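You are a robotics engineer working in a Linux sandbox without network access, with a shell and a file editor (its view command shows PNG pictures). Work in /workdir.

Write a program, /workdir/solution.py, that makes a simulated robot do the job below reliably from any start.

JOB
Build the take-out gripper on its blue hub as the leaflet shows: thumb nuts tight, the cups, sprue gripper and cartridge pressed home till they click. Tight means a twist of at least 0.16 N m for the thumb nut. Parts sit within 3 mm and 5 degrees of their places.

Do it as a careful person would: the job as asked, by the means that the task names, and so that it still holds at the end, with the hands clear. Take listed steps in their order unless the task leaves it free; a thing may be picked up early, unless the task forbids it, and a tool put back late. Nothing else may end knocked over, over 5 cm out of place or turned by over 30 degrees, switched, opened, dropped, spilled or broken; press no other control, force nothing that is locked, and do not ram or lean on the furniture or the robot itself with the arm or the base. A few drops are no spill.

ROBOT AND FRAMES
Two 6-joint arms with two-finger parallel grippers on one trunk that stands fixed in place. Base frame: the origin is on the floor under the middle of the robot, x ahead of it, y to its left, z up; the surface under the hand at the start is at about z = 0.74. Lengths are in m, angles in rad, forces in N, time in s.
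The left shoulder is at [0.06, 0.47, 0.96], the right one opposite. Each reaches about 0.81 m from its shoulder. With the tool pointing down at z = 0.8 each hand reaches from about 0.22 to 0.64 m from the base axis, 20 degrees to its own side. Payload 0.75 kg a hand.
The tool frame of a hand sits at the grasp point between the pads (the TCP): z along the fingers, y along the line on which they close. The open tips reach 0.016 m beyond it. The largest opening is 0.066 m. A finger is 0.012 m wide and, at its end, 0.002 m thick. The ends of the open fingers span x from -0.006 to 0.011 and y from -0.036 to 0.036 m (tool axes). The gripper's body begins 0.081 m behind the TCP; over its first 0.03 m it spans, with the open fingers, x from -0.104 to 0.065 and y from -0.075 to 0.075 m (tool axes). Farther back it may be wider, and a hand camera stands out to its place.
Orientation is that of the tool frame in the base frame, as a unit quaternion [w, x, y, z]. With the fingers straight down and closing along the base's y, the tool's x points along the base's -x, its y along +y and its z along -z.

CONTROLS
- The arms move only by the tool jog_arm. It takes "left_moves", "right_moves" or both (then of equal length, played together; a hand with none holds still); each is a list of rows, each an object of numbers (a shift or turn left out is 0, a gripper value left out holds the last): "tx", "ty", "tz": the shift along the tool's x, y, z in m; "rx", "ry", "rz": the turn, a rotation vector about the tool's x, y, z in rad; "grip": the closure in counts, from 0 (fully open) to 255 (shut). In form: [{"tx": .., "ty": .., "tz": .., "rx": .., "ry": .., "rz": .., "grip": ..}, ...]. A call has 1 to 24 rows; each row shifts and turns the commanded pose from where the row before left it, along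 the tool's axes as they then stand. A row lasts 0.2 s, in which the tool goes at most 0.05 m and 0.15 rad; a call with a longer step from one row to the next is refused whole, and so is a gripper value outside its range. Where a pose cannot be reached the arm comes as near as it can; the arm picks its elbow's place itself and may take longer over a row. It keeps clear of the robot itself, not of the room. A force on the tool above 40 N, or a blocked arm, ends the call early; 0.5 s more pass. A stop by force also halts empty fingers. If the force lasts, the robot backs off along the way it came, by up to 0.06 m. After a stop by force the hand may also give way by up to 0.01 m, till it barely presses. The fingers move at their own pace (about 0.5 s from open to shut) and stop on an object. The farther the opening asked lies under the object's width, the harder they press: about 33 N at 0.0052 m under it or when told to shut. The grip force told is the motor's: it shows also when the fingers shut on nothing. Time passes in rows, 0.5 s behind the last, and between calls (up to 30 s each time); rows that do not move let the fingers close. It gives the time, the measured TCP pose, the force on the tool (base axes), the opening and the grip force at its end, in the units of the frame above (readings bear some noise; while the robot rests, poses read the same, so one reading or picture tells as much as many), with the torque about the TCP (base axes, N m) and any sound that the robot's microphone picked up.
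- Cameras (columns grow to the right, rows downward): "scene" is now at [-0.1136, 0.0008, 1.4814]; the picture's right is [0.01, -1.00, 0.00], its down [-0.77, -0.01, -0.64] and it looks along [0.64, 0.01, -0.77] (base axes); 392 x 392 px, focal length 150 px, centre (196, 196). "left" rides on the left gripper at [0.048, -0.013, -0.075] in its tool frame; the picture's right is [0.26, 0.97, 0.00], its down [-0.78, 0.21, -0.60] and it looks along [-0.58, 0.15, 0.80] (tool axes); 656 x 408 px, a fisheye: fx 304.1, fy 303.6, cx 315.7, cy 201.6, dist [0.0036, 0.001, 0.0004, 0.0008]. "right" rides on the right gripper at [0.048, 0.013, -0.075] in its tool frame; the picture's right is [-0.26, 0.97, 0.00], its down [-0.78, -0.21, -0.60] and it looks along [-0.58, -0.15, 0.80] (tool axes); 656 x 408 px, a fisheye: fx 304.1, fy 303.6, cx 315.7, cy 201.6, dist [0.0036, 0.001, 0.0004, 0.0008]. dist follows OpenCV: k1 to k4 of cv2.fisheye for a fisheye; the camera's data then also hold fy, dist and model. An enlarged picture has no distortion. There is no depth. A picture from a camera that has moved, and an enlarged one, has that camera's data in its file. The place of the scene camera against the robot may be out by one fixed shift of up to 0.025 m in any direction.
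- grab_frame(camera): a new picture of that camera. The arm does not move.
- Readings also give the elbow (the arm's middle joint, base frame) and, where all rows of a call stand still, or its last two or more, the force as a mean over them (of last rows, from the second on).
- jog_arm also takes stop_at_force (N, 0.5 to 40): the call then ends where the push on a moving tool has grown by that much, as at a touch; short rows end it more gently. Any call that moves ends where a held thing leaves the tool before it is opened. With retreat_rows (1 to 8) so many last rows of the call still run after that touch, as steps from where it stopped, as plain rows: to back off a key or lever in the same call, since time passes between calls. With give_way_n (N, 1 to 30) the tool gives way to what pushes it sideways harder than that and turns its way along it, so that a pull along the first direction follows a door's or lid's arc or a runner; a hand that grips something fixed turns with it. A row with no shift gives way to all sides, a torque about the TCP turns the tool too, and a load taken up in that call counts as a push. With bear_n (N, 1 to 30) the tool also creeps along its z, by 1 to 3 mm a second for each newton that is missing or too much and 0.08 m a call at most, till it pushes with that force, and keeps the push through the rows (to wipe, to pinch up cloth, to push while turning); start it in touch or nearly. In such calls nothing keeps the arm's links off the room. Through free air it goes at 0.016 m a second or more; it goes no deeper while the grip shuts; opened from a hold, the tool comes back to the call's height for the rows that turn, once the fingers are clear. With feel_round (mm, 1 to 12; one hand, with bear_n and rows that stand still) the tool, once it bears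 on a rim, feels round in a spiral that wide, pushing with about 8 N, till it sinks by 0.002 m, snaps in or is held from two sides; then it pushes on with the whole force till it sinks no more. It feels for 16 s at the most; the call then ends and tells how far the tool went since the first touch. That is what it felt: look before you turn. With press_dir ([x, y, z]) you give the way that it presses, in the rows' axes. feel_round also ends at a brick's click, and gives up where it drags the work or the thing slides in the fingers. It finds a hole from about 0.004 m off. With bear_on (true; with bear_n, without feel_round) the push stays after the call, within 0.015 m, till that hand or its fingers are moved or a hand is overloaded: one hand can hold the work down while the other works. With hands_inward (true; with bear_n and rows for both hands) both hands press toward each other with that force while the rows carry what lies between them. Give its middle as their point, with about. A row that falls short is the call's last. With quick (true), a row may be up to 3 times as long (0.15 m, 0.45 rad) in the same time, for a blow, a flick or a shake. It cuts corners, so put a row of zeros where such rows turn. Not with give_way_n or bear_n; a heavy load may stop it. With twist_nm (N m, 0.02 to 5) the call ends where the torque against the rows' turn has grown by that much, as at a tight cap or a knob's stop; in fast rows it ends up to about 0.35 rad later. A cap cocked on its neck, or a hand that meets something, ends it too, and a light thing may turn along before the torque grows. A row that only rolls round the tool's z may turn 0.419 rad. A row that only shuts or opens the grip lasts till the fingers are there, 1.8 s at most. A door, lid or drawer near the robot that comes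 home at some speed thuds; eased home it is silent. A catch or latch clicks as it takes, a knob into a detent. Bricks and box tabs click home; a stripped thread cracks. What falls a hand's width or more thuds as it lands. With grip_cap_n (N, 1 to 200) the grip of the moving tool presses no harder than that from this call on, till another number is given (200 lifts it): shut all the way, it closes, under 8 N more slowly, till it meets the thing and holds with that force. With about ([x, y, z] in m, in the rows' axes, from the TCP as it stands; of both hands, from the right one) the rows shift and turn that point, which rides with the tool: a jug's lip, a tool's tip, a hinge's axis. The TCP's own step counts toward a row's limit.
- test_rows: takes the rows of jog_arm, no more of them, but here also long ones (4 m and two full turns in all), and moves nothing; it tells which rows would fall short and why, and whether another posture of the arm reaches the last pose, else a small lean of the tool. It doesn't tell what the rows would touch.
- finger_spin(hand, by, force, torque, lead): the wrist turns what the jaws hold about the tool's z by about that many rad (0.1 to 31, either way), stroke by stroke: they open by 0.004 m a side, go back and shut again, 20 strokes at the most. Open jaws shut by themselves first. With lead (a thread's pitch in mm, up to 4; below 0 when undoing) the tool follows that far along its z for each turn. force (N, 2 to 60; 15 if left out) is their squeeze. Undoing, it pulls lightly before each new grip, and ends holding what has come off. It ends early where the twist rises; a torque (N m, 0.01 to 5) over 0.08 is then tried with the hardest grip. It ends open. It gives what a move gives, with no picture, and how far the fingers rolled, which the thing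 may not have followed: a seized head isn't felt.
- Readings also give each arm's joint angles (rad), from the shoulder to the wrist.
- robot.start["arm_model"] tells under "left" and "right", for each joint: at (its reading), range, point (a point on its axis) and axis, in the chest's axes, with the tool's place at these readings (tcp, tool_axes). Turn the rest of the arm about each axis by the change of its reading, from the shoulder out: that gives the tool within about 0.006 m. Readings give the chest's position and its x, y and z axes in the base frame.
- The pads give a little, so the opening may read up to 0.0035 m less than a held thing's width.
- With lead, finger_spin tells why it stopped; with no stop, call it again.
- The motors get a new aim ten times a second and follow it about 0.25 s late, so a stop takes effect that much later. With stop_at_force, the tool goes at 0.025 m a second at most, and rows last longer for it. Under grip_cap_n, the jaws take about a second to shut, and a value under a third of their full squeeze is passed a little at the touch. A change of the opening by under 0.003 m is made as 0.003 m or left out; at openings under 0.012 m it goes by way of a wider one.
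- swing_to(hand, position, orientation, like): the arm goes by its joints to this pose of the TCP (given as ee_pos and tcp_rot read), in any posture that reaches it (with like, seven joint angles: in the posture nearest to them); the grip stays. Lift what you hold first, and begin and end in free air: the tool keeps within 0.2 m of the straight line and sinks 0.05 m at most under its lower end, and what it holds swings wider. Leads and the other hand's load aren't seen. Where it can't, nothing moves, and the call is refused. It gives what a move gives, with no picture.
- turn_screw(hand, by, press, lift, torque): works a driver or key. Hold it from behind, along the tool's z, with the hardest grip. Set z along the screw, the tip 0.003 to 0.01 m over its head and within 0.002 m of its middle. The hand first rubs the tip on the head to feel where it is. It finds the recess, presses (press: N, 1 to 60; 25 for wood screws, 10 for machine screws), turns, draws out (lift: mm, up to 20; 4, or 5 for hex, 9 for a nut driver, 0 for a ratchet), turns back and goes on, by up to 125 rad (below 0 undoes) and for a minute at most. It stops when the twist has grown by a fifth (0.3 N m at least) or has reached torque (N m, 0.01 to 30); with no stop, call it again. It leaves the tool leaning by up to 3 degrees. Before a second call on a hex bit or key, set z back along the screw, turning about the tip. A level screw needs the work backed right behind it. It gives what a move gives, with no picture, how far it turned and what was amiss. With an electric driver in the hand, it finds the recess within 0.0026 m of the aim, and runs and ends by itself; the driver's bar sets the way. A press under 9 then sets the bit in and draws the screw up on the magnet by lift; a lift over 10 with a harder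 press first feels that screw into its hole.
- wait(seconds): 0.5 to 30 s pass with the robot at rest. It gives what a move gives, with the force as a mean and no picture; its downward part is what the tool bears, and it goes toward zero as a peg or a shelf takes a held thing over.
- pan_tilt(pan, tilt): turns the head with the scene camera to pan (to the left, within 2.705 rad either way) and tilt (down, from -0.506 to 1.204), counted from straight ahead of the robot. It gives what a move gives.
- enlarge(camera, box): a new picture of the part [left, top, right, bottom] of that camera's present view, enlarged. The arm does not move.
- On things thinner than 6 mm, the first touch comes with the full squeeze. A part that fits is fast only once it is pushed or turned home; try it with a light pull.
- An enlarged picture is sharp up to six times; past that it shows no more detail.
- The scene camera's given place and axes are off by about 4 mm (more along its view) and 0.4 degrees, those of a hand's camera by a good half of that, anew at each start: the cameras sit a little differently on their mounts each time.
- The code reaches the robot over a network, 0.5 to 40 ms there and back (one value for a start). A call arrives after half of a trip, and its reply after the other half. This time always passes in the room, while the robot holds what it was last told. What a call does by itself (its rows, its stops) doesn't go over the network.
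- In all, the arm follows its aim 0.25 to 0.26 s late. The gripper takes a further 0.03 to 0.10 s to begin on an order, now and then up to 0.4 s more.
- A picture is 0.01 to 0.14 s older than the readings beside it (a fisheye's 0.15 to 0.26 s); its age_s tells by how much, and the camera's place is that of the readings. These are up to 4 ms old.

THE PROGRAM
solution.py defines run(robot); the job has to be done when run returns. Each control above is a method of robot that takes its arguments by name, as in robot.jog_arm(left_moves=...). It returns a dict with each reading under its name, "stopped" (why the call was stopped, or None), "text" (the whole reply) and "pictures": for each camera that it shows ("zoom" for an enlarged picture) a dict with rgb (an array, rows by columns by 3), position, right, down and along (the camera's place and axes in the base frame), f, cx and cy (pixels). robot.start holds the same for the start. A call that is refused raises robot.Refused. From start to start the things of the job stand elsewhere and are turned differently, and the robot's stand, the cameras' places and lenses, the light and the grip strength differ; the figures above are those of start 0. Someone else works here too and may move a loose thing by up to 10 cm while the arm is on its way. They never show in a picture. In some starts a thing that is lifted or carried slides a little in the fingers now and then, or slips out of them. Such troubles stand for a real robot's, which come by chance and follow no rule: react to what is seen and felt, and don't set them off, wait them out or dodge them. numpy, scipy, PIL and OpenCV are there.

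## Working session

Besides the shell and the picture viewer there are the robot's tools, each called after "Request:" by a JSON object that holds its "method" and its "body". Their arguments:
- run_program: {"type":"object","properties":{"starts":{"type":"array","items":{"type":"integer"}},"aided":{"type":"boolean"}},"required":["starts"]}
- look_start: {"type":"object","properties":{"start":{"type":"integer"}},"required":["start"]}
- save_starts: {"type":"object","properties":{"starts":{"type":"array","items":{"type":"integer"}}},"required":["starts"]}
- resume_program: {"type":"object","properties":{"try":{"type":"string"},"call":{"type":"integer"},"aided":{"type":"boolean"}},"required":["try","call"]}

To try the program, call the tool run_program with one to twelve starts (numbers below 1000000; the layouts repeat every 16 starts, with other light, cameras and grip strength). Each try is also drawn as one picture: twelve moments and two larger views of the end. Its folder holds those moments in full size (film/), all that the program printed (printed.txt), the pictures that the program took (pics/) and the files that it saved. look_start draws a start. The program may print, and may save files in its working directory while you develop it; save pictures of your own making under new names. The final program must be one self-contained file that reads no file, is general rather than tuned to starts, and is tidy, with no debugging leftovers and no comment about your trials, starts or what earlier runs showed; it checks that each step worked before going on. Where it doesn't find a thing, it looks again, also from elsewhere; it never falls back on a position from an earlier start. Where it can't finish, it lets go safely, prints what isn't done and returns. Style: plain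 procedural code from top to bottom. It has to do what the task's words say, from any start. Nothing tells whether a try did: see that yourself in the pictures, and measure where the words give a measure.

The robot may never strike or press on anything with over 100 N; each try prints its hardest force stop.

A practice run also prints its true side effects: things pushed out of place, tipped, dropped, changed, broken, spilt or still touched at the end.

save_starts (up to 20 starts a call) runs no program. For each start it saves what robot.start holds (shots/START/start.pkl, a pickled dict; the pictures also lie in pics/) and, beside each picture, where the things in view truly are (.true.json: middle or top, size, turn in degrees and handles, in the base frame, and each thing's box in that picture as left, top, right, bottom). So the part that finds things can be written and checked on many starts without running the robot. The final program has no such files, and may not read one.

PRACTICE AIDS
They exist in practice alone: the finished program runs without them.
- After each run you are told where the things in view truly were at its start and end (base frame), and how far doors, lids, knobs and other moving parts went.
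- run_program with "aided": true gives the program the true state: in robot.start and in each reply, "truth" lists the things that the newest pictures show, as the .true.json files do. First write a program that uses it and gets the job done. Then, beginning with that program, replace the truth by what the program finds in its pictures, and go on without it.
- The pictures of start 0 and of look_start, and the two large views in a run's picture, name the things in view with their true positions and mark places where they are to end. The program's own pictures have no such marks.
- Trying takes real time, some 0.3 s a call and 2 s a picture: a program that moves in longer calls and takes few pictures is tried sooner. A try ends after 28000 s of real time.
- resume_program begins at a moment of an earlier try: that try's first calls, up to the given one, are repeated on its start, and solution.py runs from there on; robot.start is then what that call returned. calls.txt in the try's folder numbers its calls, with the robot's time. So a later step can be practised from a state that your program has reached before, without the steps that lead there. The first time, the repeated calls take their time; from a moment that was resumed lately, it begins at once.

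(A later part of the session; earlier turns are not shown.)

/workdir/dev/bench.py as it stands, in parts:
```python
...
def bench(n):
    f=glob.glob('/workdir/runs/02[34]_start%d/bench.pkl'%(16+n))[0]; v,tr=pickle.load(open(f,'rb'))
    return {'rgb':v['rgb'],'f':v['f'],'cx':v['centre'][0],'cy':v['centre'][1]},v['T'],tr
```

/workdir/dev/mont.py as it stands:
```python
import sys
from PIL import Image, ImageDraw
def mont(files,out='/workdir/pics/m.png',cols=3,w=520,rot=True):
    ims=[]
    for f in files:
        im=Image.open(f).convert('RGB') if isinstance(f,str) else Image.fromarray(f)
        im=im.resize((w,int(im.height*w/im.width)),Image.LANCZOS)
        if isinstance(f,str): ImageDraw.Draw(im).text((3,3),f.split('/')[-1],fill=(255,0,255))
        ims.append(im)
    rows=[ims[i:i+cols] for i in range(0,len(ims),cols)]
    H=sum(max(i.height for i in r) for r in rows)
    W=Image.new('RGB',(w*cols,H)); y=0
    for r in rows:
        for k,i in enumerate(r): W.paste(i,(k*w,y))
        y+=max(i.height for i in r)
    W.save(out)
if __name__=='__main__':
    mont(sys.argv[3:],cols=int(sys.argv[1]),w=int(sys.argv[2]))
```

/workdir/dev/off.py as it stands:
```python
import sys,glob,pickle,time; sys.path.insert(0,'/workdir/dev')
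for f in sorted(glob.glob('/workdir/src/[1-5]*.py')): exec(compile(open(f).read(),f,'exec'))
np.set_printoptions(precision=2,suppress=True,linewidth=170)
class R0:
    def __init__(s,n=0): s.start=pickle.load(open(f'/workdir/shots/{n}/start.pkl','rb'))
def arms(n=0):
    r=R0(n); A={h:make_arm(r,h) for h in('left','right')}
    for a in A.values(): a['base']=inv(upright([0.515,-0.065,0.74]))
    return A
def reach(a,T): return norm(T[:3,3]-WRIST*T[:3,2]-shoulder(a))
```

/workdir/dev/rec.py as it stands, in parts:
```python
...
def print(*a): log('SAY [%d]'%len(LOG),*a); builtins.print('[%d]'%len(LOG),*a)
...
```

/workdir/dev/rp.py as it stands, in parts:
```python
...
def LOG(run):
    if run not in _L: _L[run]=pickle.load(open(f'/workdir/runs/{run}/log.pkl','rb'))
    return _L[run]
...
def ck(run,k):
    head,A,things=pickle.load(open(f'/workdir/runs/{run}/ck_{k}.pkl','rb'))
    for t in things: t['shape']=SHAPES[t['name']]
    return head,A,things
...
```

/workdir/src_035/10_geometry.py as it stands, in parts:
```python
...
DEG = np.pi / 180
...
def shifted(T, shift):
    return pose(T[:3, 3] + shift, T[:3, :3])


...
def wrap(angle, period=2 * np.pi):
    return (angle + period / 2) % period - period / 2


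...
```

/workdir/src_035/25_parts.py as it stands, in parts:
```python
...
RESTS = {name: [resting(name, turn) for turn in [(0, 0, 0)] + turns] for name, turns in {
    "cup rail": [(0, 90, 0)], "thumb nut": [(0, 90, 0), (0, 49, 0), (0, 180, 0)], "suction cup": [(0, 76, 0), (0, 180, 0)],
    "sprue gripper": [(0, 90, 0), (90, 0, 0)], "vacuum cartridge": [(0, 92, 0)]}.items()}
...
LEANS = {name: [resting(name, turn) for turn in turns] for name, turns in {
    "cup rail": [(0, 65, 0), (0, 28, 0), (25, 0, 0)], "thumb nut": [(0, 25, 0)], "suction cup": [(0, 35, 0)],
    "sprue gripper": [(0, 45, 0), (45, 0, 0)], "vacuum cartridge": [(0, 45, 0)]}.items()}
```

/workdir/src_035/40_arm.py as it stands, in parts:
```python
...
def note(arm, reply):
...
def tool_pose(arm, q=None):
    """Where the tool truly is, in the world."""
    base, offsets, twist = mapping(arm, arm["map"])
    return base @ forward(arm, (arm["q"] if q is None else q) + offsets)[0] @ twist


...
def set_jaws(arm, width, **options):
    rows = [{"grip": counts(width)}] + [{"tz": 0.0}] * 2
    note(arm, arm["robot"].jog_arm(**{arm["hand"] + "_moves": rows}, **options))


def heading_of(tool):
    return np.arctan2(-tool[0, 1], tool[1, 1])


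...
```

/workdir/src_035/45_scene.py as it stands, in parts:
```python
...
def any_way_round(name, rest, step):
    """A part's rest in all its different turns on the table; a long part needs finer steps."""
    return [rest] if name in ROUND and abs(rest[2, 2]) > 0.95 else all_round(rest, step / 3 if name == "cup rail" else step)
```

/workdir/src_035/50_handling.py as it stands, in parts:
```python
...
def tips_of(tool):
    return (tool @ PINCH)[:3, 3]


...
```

```bash
cd /workdir && grep -E "stroke|seat thumb|SAY|CHECKPOINT [234]" runs/035_start87/dbg.txt | cut -c1-150 | awk 'NR<12 || NR%4==0 || /seat|SAY|strokes|CHECK/' | head -70; echo; echo ---- 94; grep -E "stroke|seat thumb|SAY|CHECKPOINT [234]" runs/035_start94/dbg.txt | cut -c1-150 | tail -48
```

```text
CHECKPOINT 2 284 None real 446 cpu 63
  [369] seat thumb nut 0.80 [ 0.3   0.17  6.32  0.    0.   -0.  ]
strokes 19.5 29.999999999999996 5.0
  stroke 0 [42.79 -0.02 97.31] h 5.0 [-2.  -3.8  0.7] [-0.18  0.06  0.05] 0.0226 28.6 0.00
  stroke 0 [42.22  0.09 97.04] h 5.5 [-2.8 -4.3 -0.5] [-0.12  0.    0.08] 0.0226 29.4 0.07
  stroke 0 [42.62  0.22 98.14] h 5.1 [-5.9 -6.6  0.5] [0.   0.05 0.09] 0.0229 28.7 0.14
  stroke 0 [43.   -0.1  97.91] h 5.2 [-4.4 -4.6  0.1] [-0.06  0.01  0.03] 0.0229 28.7 0.21
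  stroke 0 [42.6  -0.09 97.02] h 5.3 [-6.  -6.5 -0.1] [ 0.05 -0.06  0.05] 0.0226 28.8 0.28
  stroke 0 [42.44 -0.14 95.49] h 5.2 [-4.2 -3.2 -1.8] [ 0.04 -0.17  0.09] 0.0224 29.0 0.34
  stroke 0 [41.52 -0.2  97.08] h 5.2 [-7.1 -6.6 -0.5] [0.03 0.03 0.07] 0.0226 29.0 0.41
  stroke 0 [42.89  0.04 97.77] h 5.3 [-4.7 -3.8  0.8] [-0.06  0.08  0.09] 0.0229 28.8 0.48
  stroke 0 [43.2   0.05 98.37] h 5.3 [-4.3 -5.6  0.3] [ 0.08 -0.07  0.07] 0.0229 29.1 0.55
  stroke 0 [42.26  0.02 97.52] h 5.3 [-4.3 -5.1  0.8] [-0.06  0.1   0.05] 0.0226 28.9 0.83
  stroke 0 [42.28  0.19 96.77] h 5.3 [-5.8 -5.3  0.1] [-0.01 -0.08  0.09] 0.0224 28.7 1.10
  stroke 0 [43.48  0.07 98.37] h 5.3 [-4.5 -4.8  0.6] [ 0.14 -0.05  0.09] 0.0229 29.2 1.37
  stroke 0 [42.28 -0.18 96.45] h 5.2 [-4.6 -4.3 -0.2] [0.1  0.07 0.03] 0.0226 29.3 1.65
  stroke 0 [41.43  0.12 96.55] h 5.3 [-6.6 -6.8  1.2] [ 0.22 -0.01  0.08] 0.0224 28.4 1.92
  stroke 0 [42.98  0.01 97.64] h 5.3 [-5.  -6.4  0. ] [-0.01 -0.06  0.09] 0.0229 28.6 2.20
  stroke 0 [43.31  0.14 97.81] h 5.2 [-5.5 -5.8  0. ] [ 0.24 -0.02  0.06] 0.0229 29.0 2.47
  stroke 0 [42.46  0.07 96.63] h 5.2 [-5.  -5.2 -0.2] [ 0.05 -0.13  0.05] 0.0224 29.5 2.75
  stroke 0 [41.58  0.04 94.5 ] h 5.2 [-4.4 -6.5  0.2] [0.16 0.04 0.06] 0.0226 29.1 3.02
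  stroke 0 [43.03  0.04 97.17] h 5.3 [-5.1 -4.6  0. ] [0.01 0.01 0.05] 0.0229 28.9 3.30
  stroke 0 [43.4   0.02 97.17] h 5.1 [-2.1 -3.8  0.2] [0.06 0.01 0.07] 0.0226 28.8 3.57
  stroke 0 [42.59  0.12 97.74] h 5.2 [-5.9 -6.1 -0.8] [ 0.04 -0.03  0.06] 0.0226 29.4 3.85
  stroke 0 [42.2  -0.06 97.06] h 5.3 [-6.2 -5.6 -0.3] [0.   0.06 0.1 ] 0.0229 28.9 4.13
  stroke 0 [43.18  0.24 97.62] h 5.2 [-4.7 -5.5  2. ] [-0.1   0.03  0.07] 0.0226 29.0 4.40
  stroke 0 [42.37 -0.06 97.38] h 5.0 [-0.7 -2.   0.3] [-0.05  0.02  0.07] 0.0224 28.8 4.68
  stroke 0 [41.92  0.02 96.46] h 5.1 [-6.4 -6.1  0.7] [ 0.06 -0.08  0.04] 0.0229 29.1 4.95
  stroke 0 [41.83 -0.07 97.41] h 5.2 [-6.1 -6.   0.2] [0.13 0.04 0.06] 0.0226 29.1 5.23
  stroke 0 [42.6   0.22 96.78] h 5.3 [-5.6 -6.6  0.4] [0.19 0.1  0.09] 0.0224 29.0 5.50
  stroke 0 [42.05  0.05 96.62] h 5.1 [-5.5 -6.8  0.1] [0.07 0.   0.08] 0.0229 28.5 5.78
  stroke 2 [41.73 -0.08 97.07] h 23.3 [-2.95 -3.69 -0.26] [ 0.05 -0.07  0.1 ] 0.0226 28.5 6.02
  [951] seat thumb nut 0.60 [ 0.53 -0.16 -0.58  0.    0.    0.  ]
CHECKPOINT 3 951 None real 1113 cpu 82
SAY [985] Trying again: the left hand was stopped: stopped in row 16 (left hand): the held thing left the tool; the commanded pose is now the measured
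  [1196] seat thumb nut 0.76 [ 0.34  0.4   6.47  0.    0.   -0.  ]
strokes 0.0 135.0 45.0
  stroke 0 [-42.55  -0.61  96.88] h 45.0 [-3.5 -2.8  7.2] [-0.13  0.06  0.06] 0.0229 29.6 0.25
  stroke 0 [-41.42   0.44  96.58] h 45.3 [-4.1 -5.3  1.1] [ 0.14 -0.11  0.08] 0.0229 29.1 1.25
  stroke 0 [-41.81   0.11  95.06] h 45.4 [-2.4 -2.1  1.4] [-0.07 -0.03  0.03] 0.0229 28.7 2.25
  stroke 0 [-42.32  -0.4   96.73] h 45.5 [-6.7 -7.1  1.9] [-0.03 -0.08  0.04] 0.0229 29.4 3.24
  stroke 0 [-43.03  -1.26  95.96] h 45.2 [-6.5 -7.1  0.8] [-0.06 -0.04  0.09] 0.0229 29.2 4.24
  stroke 0 [-41.71   0.32  96.14] h 45.2 [-4.4 -4.6  1.4] [ 0.11 -0.03  0.08] 0.0229 29.3 5.24
  stroke 1 [-42.09  -0.4   97.01] h 127.5 [-3.64 -3.71  0.2 ] [0.09 0.   0.05] 0.0224 28.2 6.03
  [1396] seat thumb nut 0.84 [ 0.27  0.57  0.56  0.    0.   -0.  ]
CHECKPOINT 4 1396 None real 1782 cpu 157
SAY [1784] The take-out gripper is built.

---- 94
  stroke 0 [42.19 -0.09 97.38] h 10.1 [-4.8 -5.5 -0.4] [-0.04  0.05  0.1 ] 0.0224 33.1 5.32
  stroke 0 [41.72 -0.06 96.64] h 10.1 [-7.3 -7.5  1.2] [0.15 0.07 0.05] 0.0224 33.1 5.49
  stroke 0 [42.53  0.07 97.52] h 10.3 [-5.9 -5.1 -0.2] [0.1  0.06 0.06] 0.0224 32.9 5.65
  stroke 0 [42.37  0.01 97.72] h 10.2 [-2.2 -2.2 -0.8] [0.04 0.06 0.07] 0.0224 32.8 5.82
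  stroke 0 [41.87  0.09 98.04] h 44.3 [-1.03 -0.91 -3.97] [ 0.02 -0.13 -0.01] 0.0224 32.9 5.99
  stroke 1 [42.05  0.55 98.31] h 64.9 [ 2.27  1.8  -2.66] [-0.07 -0.16  0.  ] 0.0224 33.1 6.06
  stroke 2 [42.18  0.62 96.64] h 66.0 [1.98 1.85 0.35] [-0.08 -0.12  0.04] 0.0224 32.9 6.09
  stroke 3 [41.55 -0.52 96.09] h 66.6 [-1.08 -1.18  0.09] [-0.02 -0.09  0.06] 0.0224 33.5 6.11
  [607] seat thumb nut 0.72 [-0.4  0.2  1.3  0.   0.  -0. ]
CHECKPOINT 3 607 None real 840 cpu 73
  [706] seat thumb nut 0.83 [-0.37  0.15  6.61  0.    0.   -0.  ]
strokes 0.0 135.0 45.0
  stroke 0 [-42.69  -0.27  96.68] h 45.1 [-0.2 -0.4  3.6] [0.01 0.24 0.05] 0.0228 32.8 0.00
  stroke 0 [-42.09   0.13  96.99] h 45.4 [1.7 1.4 7.1] [-0.07  0.26  0.03] 0.0228 33.2 0.25
  stroke 0 [-42.63  -0.3   96.94] h 45.4 [-4.7 -3.4  0.5] [0.13 0.14 0.03] 0.0228 33.2 0.50
  stroke 0 [-42.69  -0.64  97.18] h 45.4 [-7.4 -6.8  1.3] [-0.02 -0.14  0.09] 0.0228 32.9 0.75
  stroke 0 [-42.48  -0.2   96.67] h 45.4 [ 0.8 -1.   7.9] [-0.13  0.31  0.06] 0.0228 33.4 1.00
  stroke 0 [-42.68  -0.4   95.93] h 45.4 [-4.6 -4.1  1.1] [0.11 0.13 0.08] 0.0228 32.8 1.25
  stroke 0 [-42.56  -0.2   96.64] h 45.4 [-6.7 -6.6  0. ] [-0.02 -0.09  0.08] 0.0228 32.8 1.49
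  stroke 0 [-42.26  -0.11  96.39] h 45.6 [-4.3 -4.6  1.9] [-0.07 -0.07  0.05] 0.0228 32.7 1.74
  stroke 0 [-42.01   0.04  96.77] h 45.6 [-5.8 -5.9 -0.4] [ 0.12 -0.07  0.07] 0.0228 32.8 1.99
  stroke 0 [-42.36  -0.06  96.59] h 45.5 [-3.8 -1.7  2.3] [-0.07  0.25  0.11] 0.0228 32.5 2.24
  stroke 0 [-42.39  -0.05  97.32] h 45.3 [-6.6 -7.5  1.9] [0.11 0.   0.06] 0.0228 32.8 2.49
  stroke 0 [-42.73  -0.29  96.76] h 45.3 [-1.   0.6  3.5] [-0.05  0.27  0.05] 0.0228 33.1 2.74
  stroke 0 [-42.53  -0.38  96.8 ] h 45.3 [-5.9 -5.5  2.9] [-0.05 -0.08  0.06] 0.0228 33.0 2.99
  stroke 0 [-42.17   0.21  96.71] h 45.4 [-1.4 -0.6  5.2] [-0.07  0.22  0.07] 0.0224 32.7 3.24
  stroke 0 [-42.38   0.06  97.38] h 45.5 [-7.2 -6.   1.3] [ 0.01 -0.09  0.05] 0.0224 32.8 3.48
  stroke 0 [-42.     0.4   97.11] h 45.3 [-4.6 -3.9  1.6] [-0.03  0.04  0.03] 0.0224 33.0 3.73
  stroke 0 [-43.37  -0.86  96.33] h 45.3 [-7.2 -6.4  1.6] [0.03 0.08 0.04] 0.0224 32.9 3.98
  stroke 0 [-42.42   0.17  96.29] h 45.5 [2.1 2.3 8.3] [-0.12  0.23  0.06] 0.0224 32.9 4.23
  stroke 0 [-42.34  -0.12  96.47] h 45.5 [-4.3 -4.9  0.6] [-0.08 -0.06  0.08] 0.0224 33.3 4.48
  stroke 0 [-42.28  -0.16  96.41] h 45.6 [-2.2 -1.4  2.5] [-0.24 -0.09  0.02] 0.0224 32.4 4.73
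  stroke 0 [-42.44  -0.06  96.34] h 45.5 [-2.2 -3.1  4.6] [-0.08  0.3   0.05] 0.0224 32.6 4.98
  stroke 0 [-42.59  -0.16  96.23] h 45.3 [-6.4 -7.2  1.2] [ 0.05 -0.07  0.05] 0.0224 33.1 5.23
  stroke 0 [-42.28   0.03  96.87] h 45.6 [-0.9  0.3  5.1] [-0.03  0.01  0.05] 0.0224 33.1 5.48
  stroke 0 [-42.35  -0.09  96.22] h 45.4 [-3.8 -3.9  2. ] [0.02 0.02 0.03] 0.0224 33.2 5.72
  stroke 0 [-42.25   0.24  96.24] h 99.9 [ 0.48  0.98 -0.74] [0.02 0.05 0.01] 0.0224 33.3 5.97
SAY [882] Trying again: the fingers missed the thumb nut on its stud.
  [906] seat thumb nut 0.76 [ 0.09  0.05  0.64  0.    0.   -0.  ]
strokes 0.0 135.0 45.0
  stroke 0 [-42.38   0.02  98.58] h 126.4 [1.31 1.77 1.66] [-0.06  0.12  0.  ] 0.0224 33.1 0.00
  stroke 1 [-42.09  -0.52  96.88] h 122.7 [-2.86 -2.51 -0.06] [ 0.15 -0.22  0.05] 0.0224 33.5 0.03
  stroke 2 [-41.9   -0.77  96.36] h 122.0 [-2.61 -2.77  0.17] [ 0.12 -0.07  0.1 ] 0.0224 33.5 0.06
  stroke 3 [-41.82   1.09  95.02] h 61.4 [-3.31 -3.22 -0.06] [ 0.07 -0.04  0.07] 0.0224 33.1 0.10
  stroke 4 [-42.31  -0.14  94.93] h 122.9 [-2.52 -2.78 -0.09] [0.06 0.07 0.04] 0.0224 32.5 0.30
  [963] seat thumb nut 0.78 [ 0.06  0.11 -0.01  0.    0.   -0.  ]
CHECKPOINT 4 963 None real 1334 cpu 102
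SAY [1329] The take-out gripper is built.
```

```bash
cd /workdir && cat > /tmp/q.py <<'EOF'
exec(open('/workdir/dev/rp.py').read())
run='035_start94'
L=LOG(run); head,A,things=ck(run,4); arm=A['right']
for i in range(872,890):
    n,k,r=L[i-1]
    if 'right_ee_pos' not in r: print(i,n); continue
    note(arm,r)
    rows=k.get('right_moves',[])
    print(i,n,len(rows),[x.get('grip') for x in rows if 'grip' in x],k.get('twist_nm'),np.round(tips_of(tool_pose(arm))*1000,1),'h%.0f'%(heading_of(tool_pose(arm))/DEG),r['right_gripper_width'],r['right_finger_force'],r['right_force'],r['right_ft_torque'],(r['stopped'] or '')[:90])
EOF
python3 /tmp/q.py; echo; for r in runs/035_start*; do echo -n "$r: "; grep "^strokes" $r/dbg.txt | awk '{printf "(t%.0f %.0f>%.0f) ",$2,$3,$4}'; echo; done
```

```text
872 swing_to 0 [] None [-40.4   2.3 102.7] h135 0.0289 0.1 [2.6, 3.9, 8.1] [-0.07, 0.09, 0.03] 
873 wait 0 [] None [-40.4   2.2 102.7] h135 0.0289 0.0 [2.7, 4.4, 9.2] [-0.11, 0.12, 0.05] 
874 swing_to 0 [] None [-40.3   2.4 102.7] h135 0.0289 0.0 [3.9, 4.4, 10.4] [-0.12, 0.16, 0.02] 
875 wait 0 [] None [-40.3   2.3 102.6] h135 0.0289 0.1 [3.4, 3.8, 10.6] [-0.13, 0.15, 0.04] 
876 swing_to 0 [] None [-40.4   2.2 102.6] h135 0.0289 0.1 [3.2, 3.7, 10.3] [-0.12, 0.08, 0.0] 
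877 wait 0 [] None [-40.4   2.3 102.7] h135 0.0289 0.1 [2.9, 3.6, 9.9] [-0.13, 0.07, 0.0] 
878 swing_to 0 [] None [-40.3   2.3 102.7] h135 0.0289 0.1 [0.5, 1.0, 11.1] [-0.02, 0.08, -0.01] 
879 wait 0 [] None [-40.3   2.3 102.7] h135 0.0289 0.1 [0.9, 1.7, 10.9] [-0.02, 0.03, -0.02] 
880 swing_to 0 [] None [-40.5   2.2 102.7] h135 0.0285 0.1 [-1.0, -0.4, 10.3] [-0.04, 0.01, 0.01] 
881 wait 0 [] None [-40.5   2.2 102.7] h135 0.0289 0.2 [-1.5, -0.2, 10.1] [-0.02, 0.0, 0.05] 
882 jog_arm 3 [255] None [-42.5  -0.2 102.6] h135 0.0 25.8 [-1.5, -1.1, 12.7] [-0.03, 0.04, 0.01] 
883 swing_to 0 [] None [-43.9  -1.  102.8] h135 0.0 26.3 [-3.4, -3.0, 0.8] [0.04, -0.1, -0.01] 
884 wait 0 [] None [-43.4  -0.9 102.8] h135 0.0 25.8 [0.6, 0.2, 0.6] [-0.07, 0.05, 0.01] 
885 jog_arm 3 [224] None [-43.8  -1.4 102.9] h135 0.008 0.1 [-3.6, -4.6, 0.4] [0.09, 0.01, -0.02] 
886 jog_arm 4 [] None [-43.4  -1.9 128.4] h135 0.008 0.1 [-0.4, -0.7, -2.4] [0.05, -0.01, 0.01] 
887 swing_to 0 [] None [-44.7  -2.5 124.9] h135 0.008 0.1 [6.1, 7.3, 0.0] [-0.03, -0.02, 0.05] 
888 wait 0 [] None [-44.7  -2.5 125. ] h135 0.008 0.1 [6.2, 7.2, 1.0] [-0.07, 0.06, 0.01] 
889 jog_arm 24 [] None [-183.9 -273.6  237.4] h25 0.008 0.1 [3.3, 1.9, 0.6] [-0.02, -0.07, 0.08] 

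runs/035_start75: (t18 70>10) (t0 135>45) 
runs/035_start84: (t16 70>10) (t0 135>45) 
runs/035_start85: (t18 65>10) (t0 135>45) 
runs/035_start86: (t18 70>10) (t0 135>45) 
runs/035_start87: (t20 30>5) (t0 135>45) 
runs/035_start88: (t28 25>-10) (t2 135>45) 
runs/035_start89: (t28 25>-10) (t2 135>45) 
runs/035_start90: (t18 70>10) (t0 135>45) 
runs/035_start91: (t16 60>20) (t0 135>45) 
runs/035_start92: (t18 75>5) (t0 135>45) 
runs/035_start93: (t18 70>10) (t0 135>45) 
runs/035_start94: (t16 70>10) (t0 135>45) (t0 135>45) 
```

```bash
cd /workdir && head -c 600 src/10_geometry.py && cat > dev/final.py <<'EOF'
import glob,re,ast,sys
text=''.join(open(f).read() for f in sorted(glob.glob('/workdir/src/[1-5]*.py')))
text=''.join(l for l in text.splitlines(True) if not l.rstrip().endswith('# DBG'))
text=re.sub(r'\n{4,}','\n\n\n',text).rstrip()+'\n'
out=sys.argv[1] if len(sys.argv)>1 else '/workdir/solution.py'
open(out,'w').write(text)
tree=ast.parse(text)
import builtins
defined=set()
for n in tree.body:
    if isinstance(n,(ast.FunctionDef,ast.ClassDef)): defined.add(n.name)
    elif isinstance(n,ast.Assign):
        defined|={x.id for t in n.targets for x in ast.walk(t) if isinstance(x,ast.Name) and isinstance(x.ctx,ast.Store)}
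    elif isinstance(n,(ast.Import,ast.ImportFrom)): defined|={(a.asname or a.name) for a in n.names}
loads={x.id for x in ast.walk(tree) if isinstance(x,ast.Name) and isinstance(x.ctx,ast.Load)}
print('unused globals:',sorted(defined-loads))
for f in tree.body:
    if isinstance(f,ast.FunctionDef):
        st={x.id for x in ast.walk(f) if isinstance(x,ast.Name) and isinstance(x.ctx,ast.Store)}|{a.arg for x in ast.walk(f) if isinstance(x,ast.arguments) for a in x.args+x.kwonlyargs+[y for y in (x.vararg,x.kwarg) if y]}|{x.name for x in ast.walk(f) if isinstance(x,(ast.FunctionDef,ast.ExceptHandler)) and x is not f and x.name}
        ld={x.id for x in ast.walk(f) if isinstance(x,ast.Name) and isinstance(x.ctx,ast.Load)}
        un=sorted(st-ld-{'_'}); und=sorted(ld-st-defined-set(dir(builtins)))
        if un or und: print(f.name,'unused',un,'undefined',und)
print(len(text.splitlines()),'lines; longest',max(len(l) for l in text.splitlines()), '; >130:',[i+1 for i,l in enumerate(text.splitlines()) if len(l)>130])
print('suspicious:',[ (i+1,l.strip()) for i,l in enumerate(text.splitlines()) if re.search(r'\b(log|debug|mmdeg|checkpoint|open|pickle|truth|DBG)\(|truth|DBG',l) and 'np.log' not in l])
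EOF
python3 dev/final.py /tmp/final.py
```

```text
import itertools

import cv2
import numpy as np
from scipy.spatial import ConvexHull
from scipy.spatial.transform import Rotation

MM = 0.001
DEG = np.pi / 180
UP = np.array([0.0, 0.0, 1.0])


# ---------------------------------------------------------------- poses (4 x 4 matrices)

def pose(place=(0, 0, 0), axes=None):
    T = np.eye(4)
    T[:3, 3] = place
    if axes is not None:
        T[:3, :3] = axes
    return T


def inv(T):
    return pose(-T[:3, :3].T @ T[:3, 3], T[:3, :3].T)


def apply(T, points):
    return np.asarray(points, float) @ T[:3, :3].T + T[:3, 3]


def spin(vector):
  unused globals: ['run']
fit unused ['number'] undefined []
1696 lines; longest 131 ; >130: [1097]
suspicious: [(224, '"""A pinhole picture with its camera\'s pose and its colours as log(r/g), log(b/g), log(light)."""')]
```

```bash
cd /workdir && sed -n 1097p /tmp/final.py && cat > /tmp/e.py <<'EOF'
import glob,re
F=lambda k: glob.glob('/workdir/src/%s_*'%k)[0]
def rep(k,a,b):
    f=F(k); t=open(f).read(); assert t.count(a)==1,(f,a,t.count(a)); open(f,'w').write(t.replace(a,b))
rep(10,'import itertools\n','''"""Build the take-out gripper on its blue hub, in the leaflet's order: rails, thumb nuts, cups, sprue gripper, cartridge.

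Things are found by fitting their shapes to the pictures. The right hand does the fitting; the left one sets what lies
out of its reach down in the middle of the bench. The job itself is in the last section."""
import itertools
''')
rep(30,'for number, window in enumerate(([0] if reach else []) + [wide, wide, wide // 2 + 1, 3, 2]):','for window in ([0] if reach else []) + [wide, wide, wide // 2 + 1, 3, 2]:')
# the colour tests belong with the other picture code
t=open(F(45)).read(); i,j=t.index('def nearest_paint'),t.index('def candidates')
open(F(45),'w').write(t[:i]+t[j:])
v=open(F(30)).read().rstrip()+'\n\n\n'+t[i:j].rstrip()+'\n\n'
open(F(30),'w').write(v)
rep(58,'''how far off the middle it still slides in, and the x and y of the first try.''','''how far off the middle it still slides in, and the x and y to aim at first.''')
rep(58,'''    except (Trouble, robot.Refused) as trouble:
        print("Stopped''','''    except Exception as trouble:
        print("Stopped''')
rep(58,'''    except (Trouble, robot.Refused) as trouble:
        print("The hands''','''    except Exception as trouble:
        print("The hands''')
rep(50,'''    poses = [shifted(T, ground) for rest in RESTS[name] + LEANS[name] for T in any_way_round(name, rest, 20)]''','''    poses = [shifted(T, ground) for rest in RESTS[name] + LEANS[name] for T in any_way_round(name, rest, 20)]''')
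EOF
python3 /tmp/e.py && python3 dev/final.py /tmp/final.py && grep -n "#" /tmp/final.py | grep -v -- "-----" | cut -c1-170
```

```text
LOOKOUTS = [("left", (0.30, 0.10, 1.0)), ("right", (0.30, 0.15, 1.0)), ("left", (0.45, 0.20, 0.98)), ("right", (0.45, 0.25, 0.98))]
unused globals: ['run']
1700 lines; longest 131 ; >130: [1101]
suspicious: [(228, '"""A pinhole picture with its camera\'s pose and its colours as log(r/g), log(b/g), log(light)."""')]
197:DECK = box(VAGUE, (-100, 170), (-550, 550), (740, 900))           # the robot's own, in the base frame
215:# How the parts may come to rest: upright, on the side, and otherwise.
220:# How they may lean on something.
422:        paint[groove & (paint == ALU)] = BLACK                    # a rail's slot is only grey where the light falls in
435:        allowed = np.where(np.isin(own, (GROUND, ALU)), ~bit[other], bit[own])     # bare metal mirrors anything
453:# The world frame is the hub's. Each arm learns how its readings map into it from its own looks at the hub.
456:GIVE = np.array([11.0, 2.8, 2.7, 10.0, 8.0, 100.0]) * 1e-3        # rad per N m
457:STICK = np.array([4.0, 1.0, 1.0, 2.5, 2.5, 6.0]) * 1e-3           # rad of friction without load
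458:LOAD_STICK = np.array([0.0, 0.55, 0.65, 0.0, 0.0, 0.0])           # friction as a share of the load
461:REACH = 0.595                                                     # from shoulder to wrist, with something to spare
465:PINCH = pose([3 * MM, 0, 14 * MM])                                # between the fingertips, in the tool frame
604:    arm["discord"] = np.linalg.norm(misfit(arm["map"])[:-12].reshape(-1, 6), axis=1).max()     # in standard deviations
637:        return None                                               # nothing moved, and the old aim still holds
640:    note(arm, arm["robot"].wait(seconds=0.5))                     # the arm comes to rest only after the call
802:BENCH = np.array([(x, y, TABLE) for x in (0.21, 0.84) for y in (-0.47, 0.40)])    # where the hands can work, base frame
860:OVER_ALL = 0.09          # fingertips this high pass over any loose thing
1083:        spread[3:] *= 0.001                                       # so slight a turn of so small a thing can't be told
1091:# For each thing: how many there are, and the ways in which it is laid out for the job.
1102:# Where each hand looks at the hub from: the fingertips' place, heading and tilt.
1254:# A rail can also be shifted by a stem, or by its bar while it lies on its side.
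1264:# Where a part may be set down, from midway between the shoulders; both hands reach the first twelve.
1339:    sectors = 6 if fallen else 1                                  # a fallen part can't be righted in every turn
1481:FIRM = 33                # N; more than any of the push fits takes
1482:TIGHT = 0.2              # N m
1483:HOME = 2.5 * MM          # a part that shows no higher than this over its place is down in it
1485:# For entering a seat, in mm: how far above it a part begins to enter, how far its end lies under its origin, how deep
1486:# it has to go to be surely in, how far off the middle it still slides in, and the x and y to aim at first.
1489:# For pressing with the fingertips, in mm: their opening, and the height of the part's top.
1614:        if stops >= np.interp(turns, (5, 6, 7, 8), (5, 4, 3, 1)):             # the thread is about six turns long
1677:# The leaflet's steps in their order, with each part's place on the hub.
```

```bash
cd /workdir && grep -n "set_jaws(.*=" /tmp/final.py; grep -n "wrap(" /tmp/final.py | cut -c1-140; for k in '"lens"' '"sight"' '"cast"' '"discord"' '"way"' '"torque"' '"faces"' '"aim"'; do echo -n "$k:$(grep -c "$k" /tmp/final.py) "; done; echo; cat > /tmp/e.py <<'EOF'
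import glob,re
F=lambda k: glob.glob('/workdir/src/%s_*'%k)[0]
def rep(k,a,b):
    f=F(k); t=open(f).read(); assert t.count(a)==1,(f,a,t.count(a)); open(f,'w').write(t.replace(a,b))
rep(52,'''("right", (0.30, 0.15, 1.0)), ("left", (0.45''','''("right", (0.30, 0.15, 1.0)),
            ("left", (0.45''')
rep(40,'''def set_jaws(arm, width, **options):''','''def set_jaws(arm, width):''')
rep(40,'''+ "_moves": rows}, **options))''','''+ "_moves": rows}))''')
rep(40,'''"sightings": [],
''','''"sightings": [], "discord": 0.0,
''')
EOF
python3 /tmp/e.py
```

```text
67:def wrap(angle, period=2 * np.pi):
572:        q = np.array([side * (bearing - yaw_of(base)), 0.5, 1.3, 0, 1.2, side * wrap(bearing - heading_of(T))])
1284:    aside = abs(wrap(heading_of(T) - np.arctan2(to_wrist[1], to_wrist[0])))
1581:        if share > 0.5 and norm((T - seat)[:2, 3]) < 3 * MM and abs(wrap(yaw_of(T) - yaw_of(seat))) < 4 * DEG:
"lens":3 "sight":2 "cast":4 "discord":2 "way":5 "torque":2 "faces":2 "aim":6 
```

```bash
cd /workdir && python3 - <<'EOF'
f='/workdir/src/10_geometry.py'; t=open(f).read()
a='''def wrap(angle, period=2 * np.pi):
    return (angle + period / 2) % period - period / 2'''
assert a in t
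open(f,'w').write(t.replace(a,'''def wrap(angle):
    return (angle + np.pi) % (2 * np.pi) - np.pi'''))
EOF
python3 dev/final.py && python3 -c "import solution; print('ok')" && cp -r src src_036 && cp solution.py final_036.py && sed -n '1,12p;1675,1705p' solution.py; md5sum solution.py
```

```text
unused globals: ['run']
1701 lines; longest 129 ; >130: []
suspicious: [(228, '"""A pinhole picture with its camera\'s pose and its colours as log(r/g), log(b/g), log(light)."""')]
ok
"""Build the take-out gripper on its blue hub, in the leaflet's order: rails, thumb nuts, cups, sprue gripper, cartridge.

Things are found by fitting their shapes to the pictures. The right hand does the fitting; the left one sets what lies
out of its reach down in the middle of the bench. The job itself is in the last section."""
import itertools

import cv2
import numpy as np
from scipy.spatial import ConvexHull
from scipy.spatial.transform import Rotation

MM = 0.001
    raise Trouble("the %s could not be fitted" % name)


# The leaflet's steps in their order, with each part's place on the hub.
STEPS = ([("cup rail", (x, 0, 0.066)) for x in (0.042, -0.042)]
         + [("thumb nut", (x, 0, 0.086)) for x in (0.042, -0.042)]
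         + [("suction cup", (x, y, 0.1225)) for x in (0.042, -0.042) for y in (STEM, -STEM)]
         + [("sprue gripper", (0, 0, 0.066)), ("vacuum cartridge", (0.0909, 0, 0.066))])


def run(robot):
    arms = {hand: make_arm(robot, hand) for hand in ("left", "right")}
    head, things, steps = {"robot": robot, "base": pose(UP * -TABLE)}, [], list(STEPS)
    try:
        get_ready(head, arms, things)
        while steps:
            name, place = steps[0]
            fit_part(head, arms, things, name, pose(place))
            steps.pop(0)
    except Exception as trouble:
        print("Stopped: %s. Not done: %s." % (trouble, ", ".join(name for name, _ in steps)))
    try:
        free_hands(arms, things)
    except Exception as trouble:
        print("The hands are not clear: %s." % trouble)
    if not steps:
        print("The take-out gripper is built.")
7c50935af04a2f886d02b9514013ee60  solution.py
```

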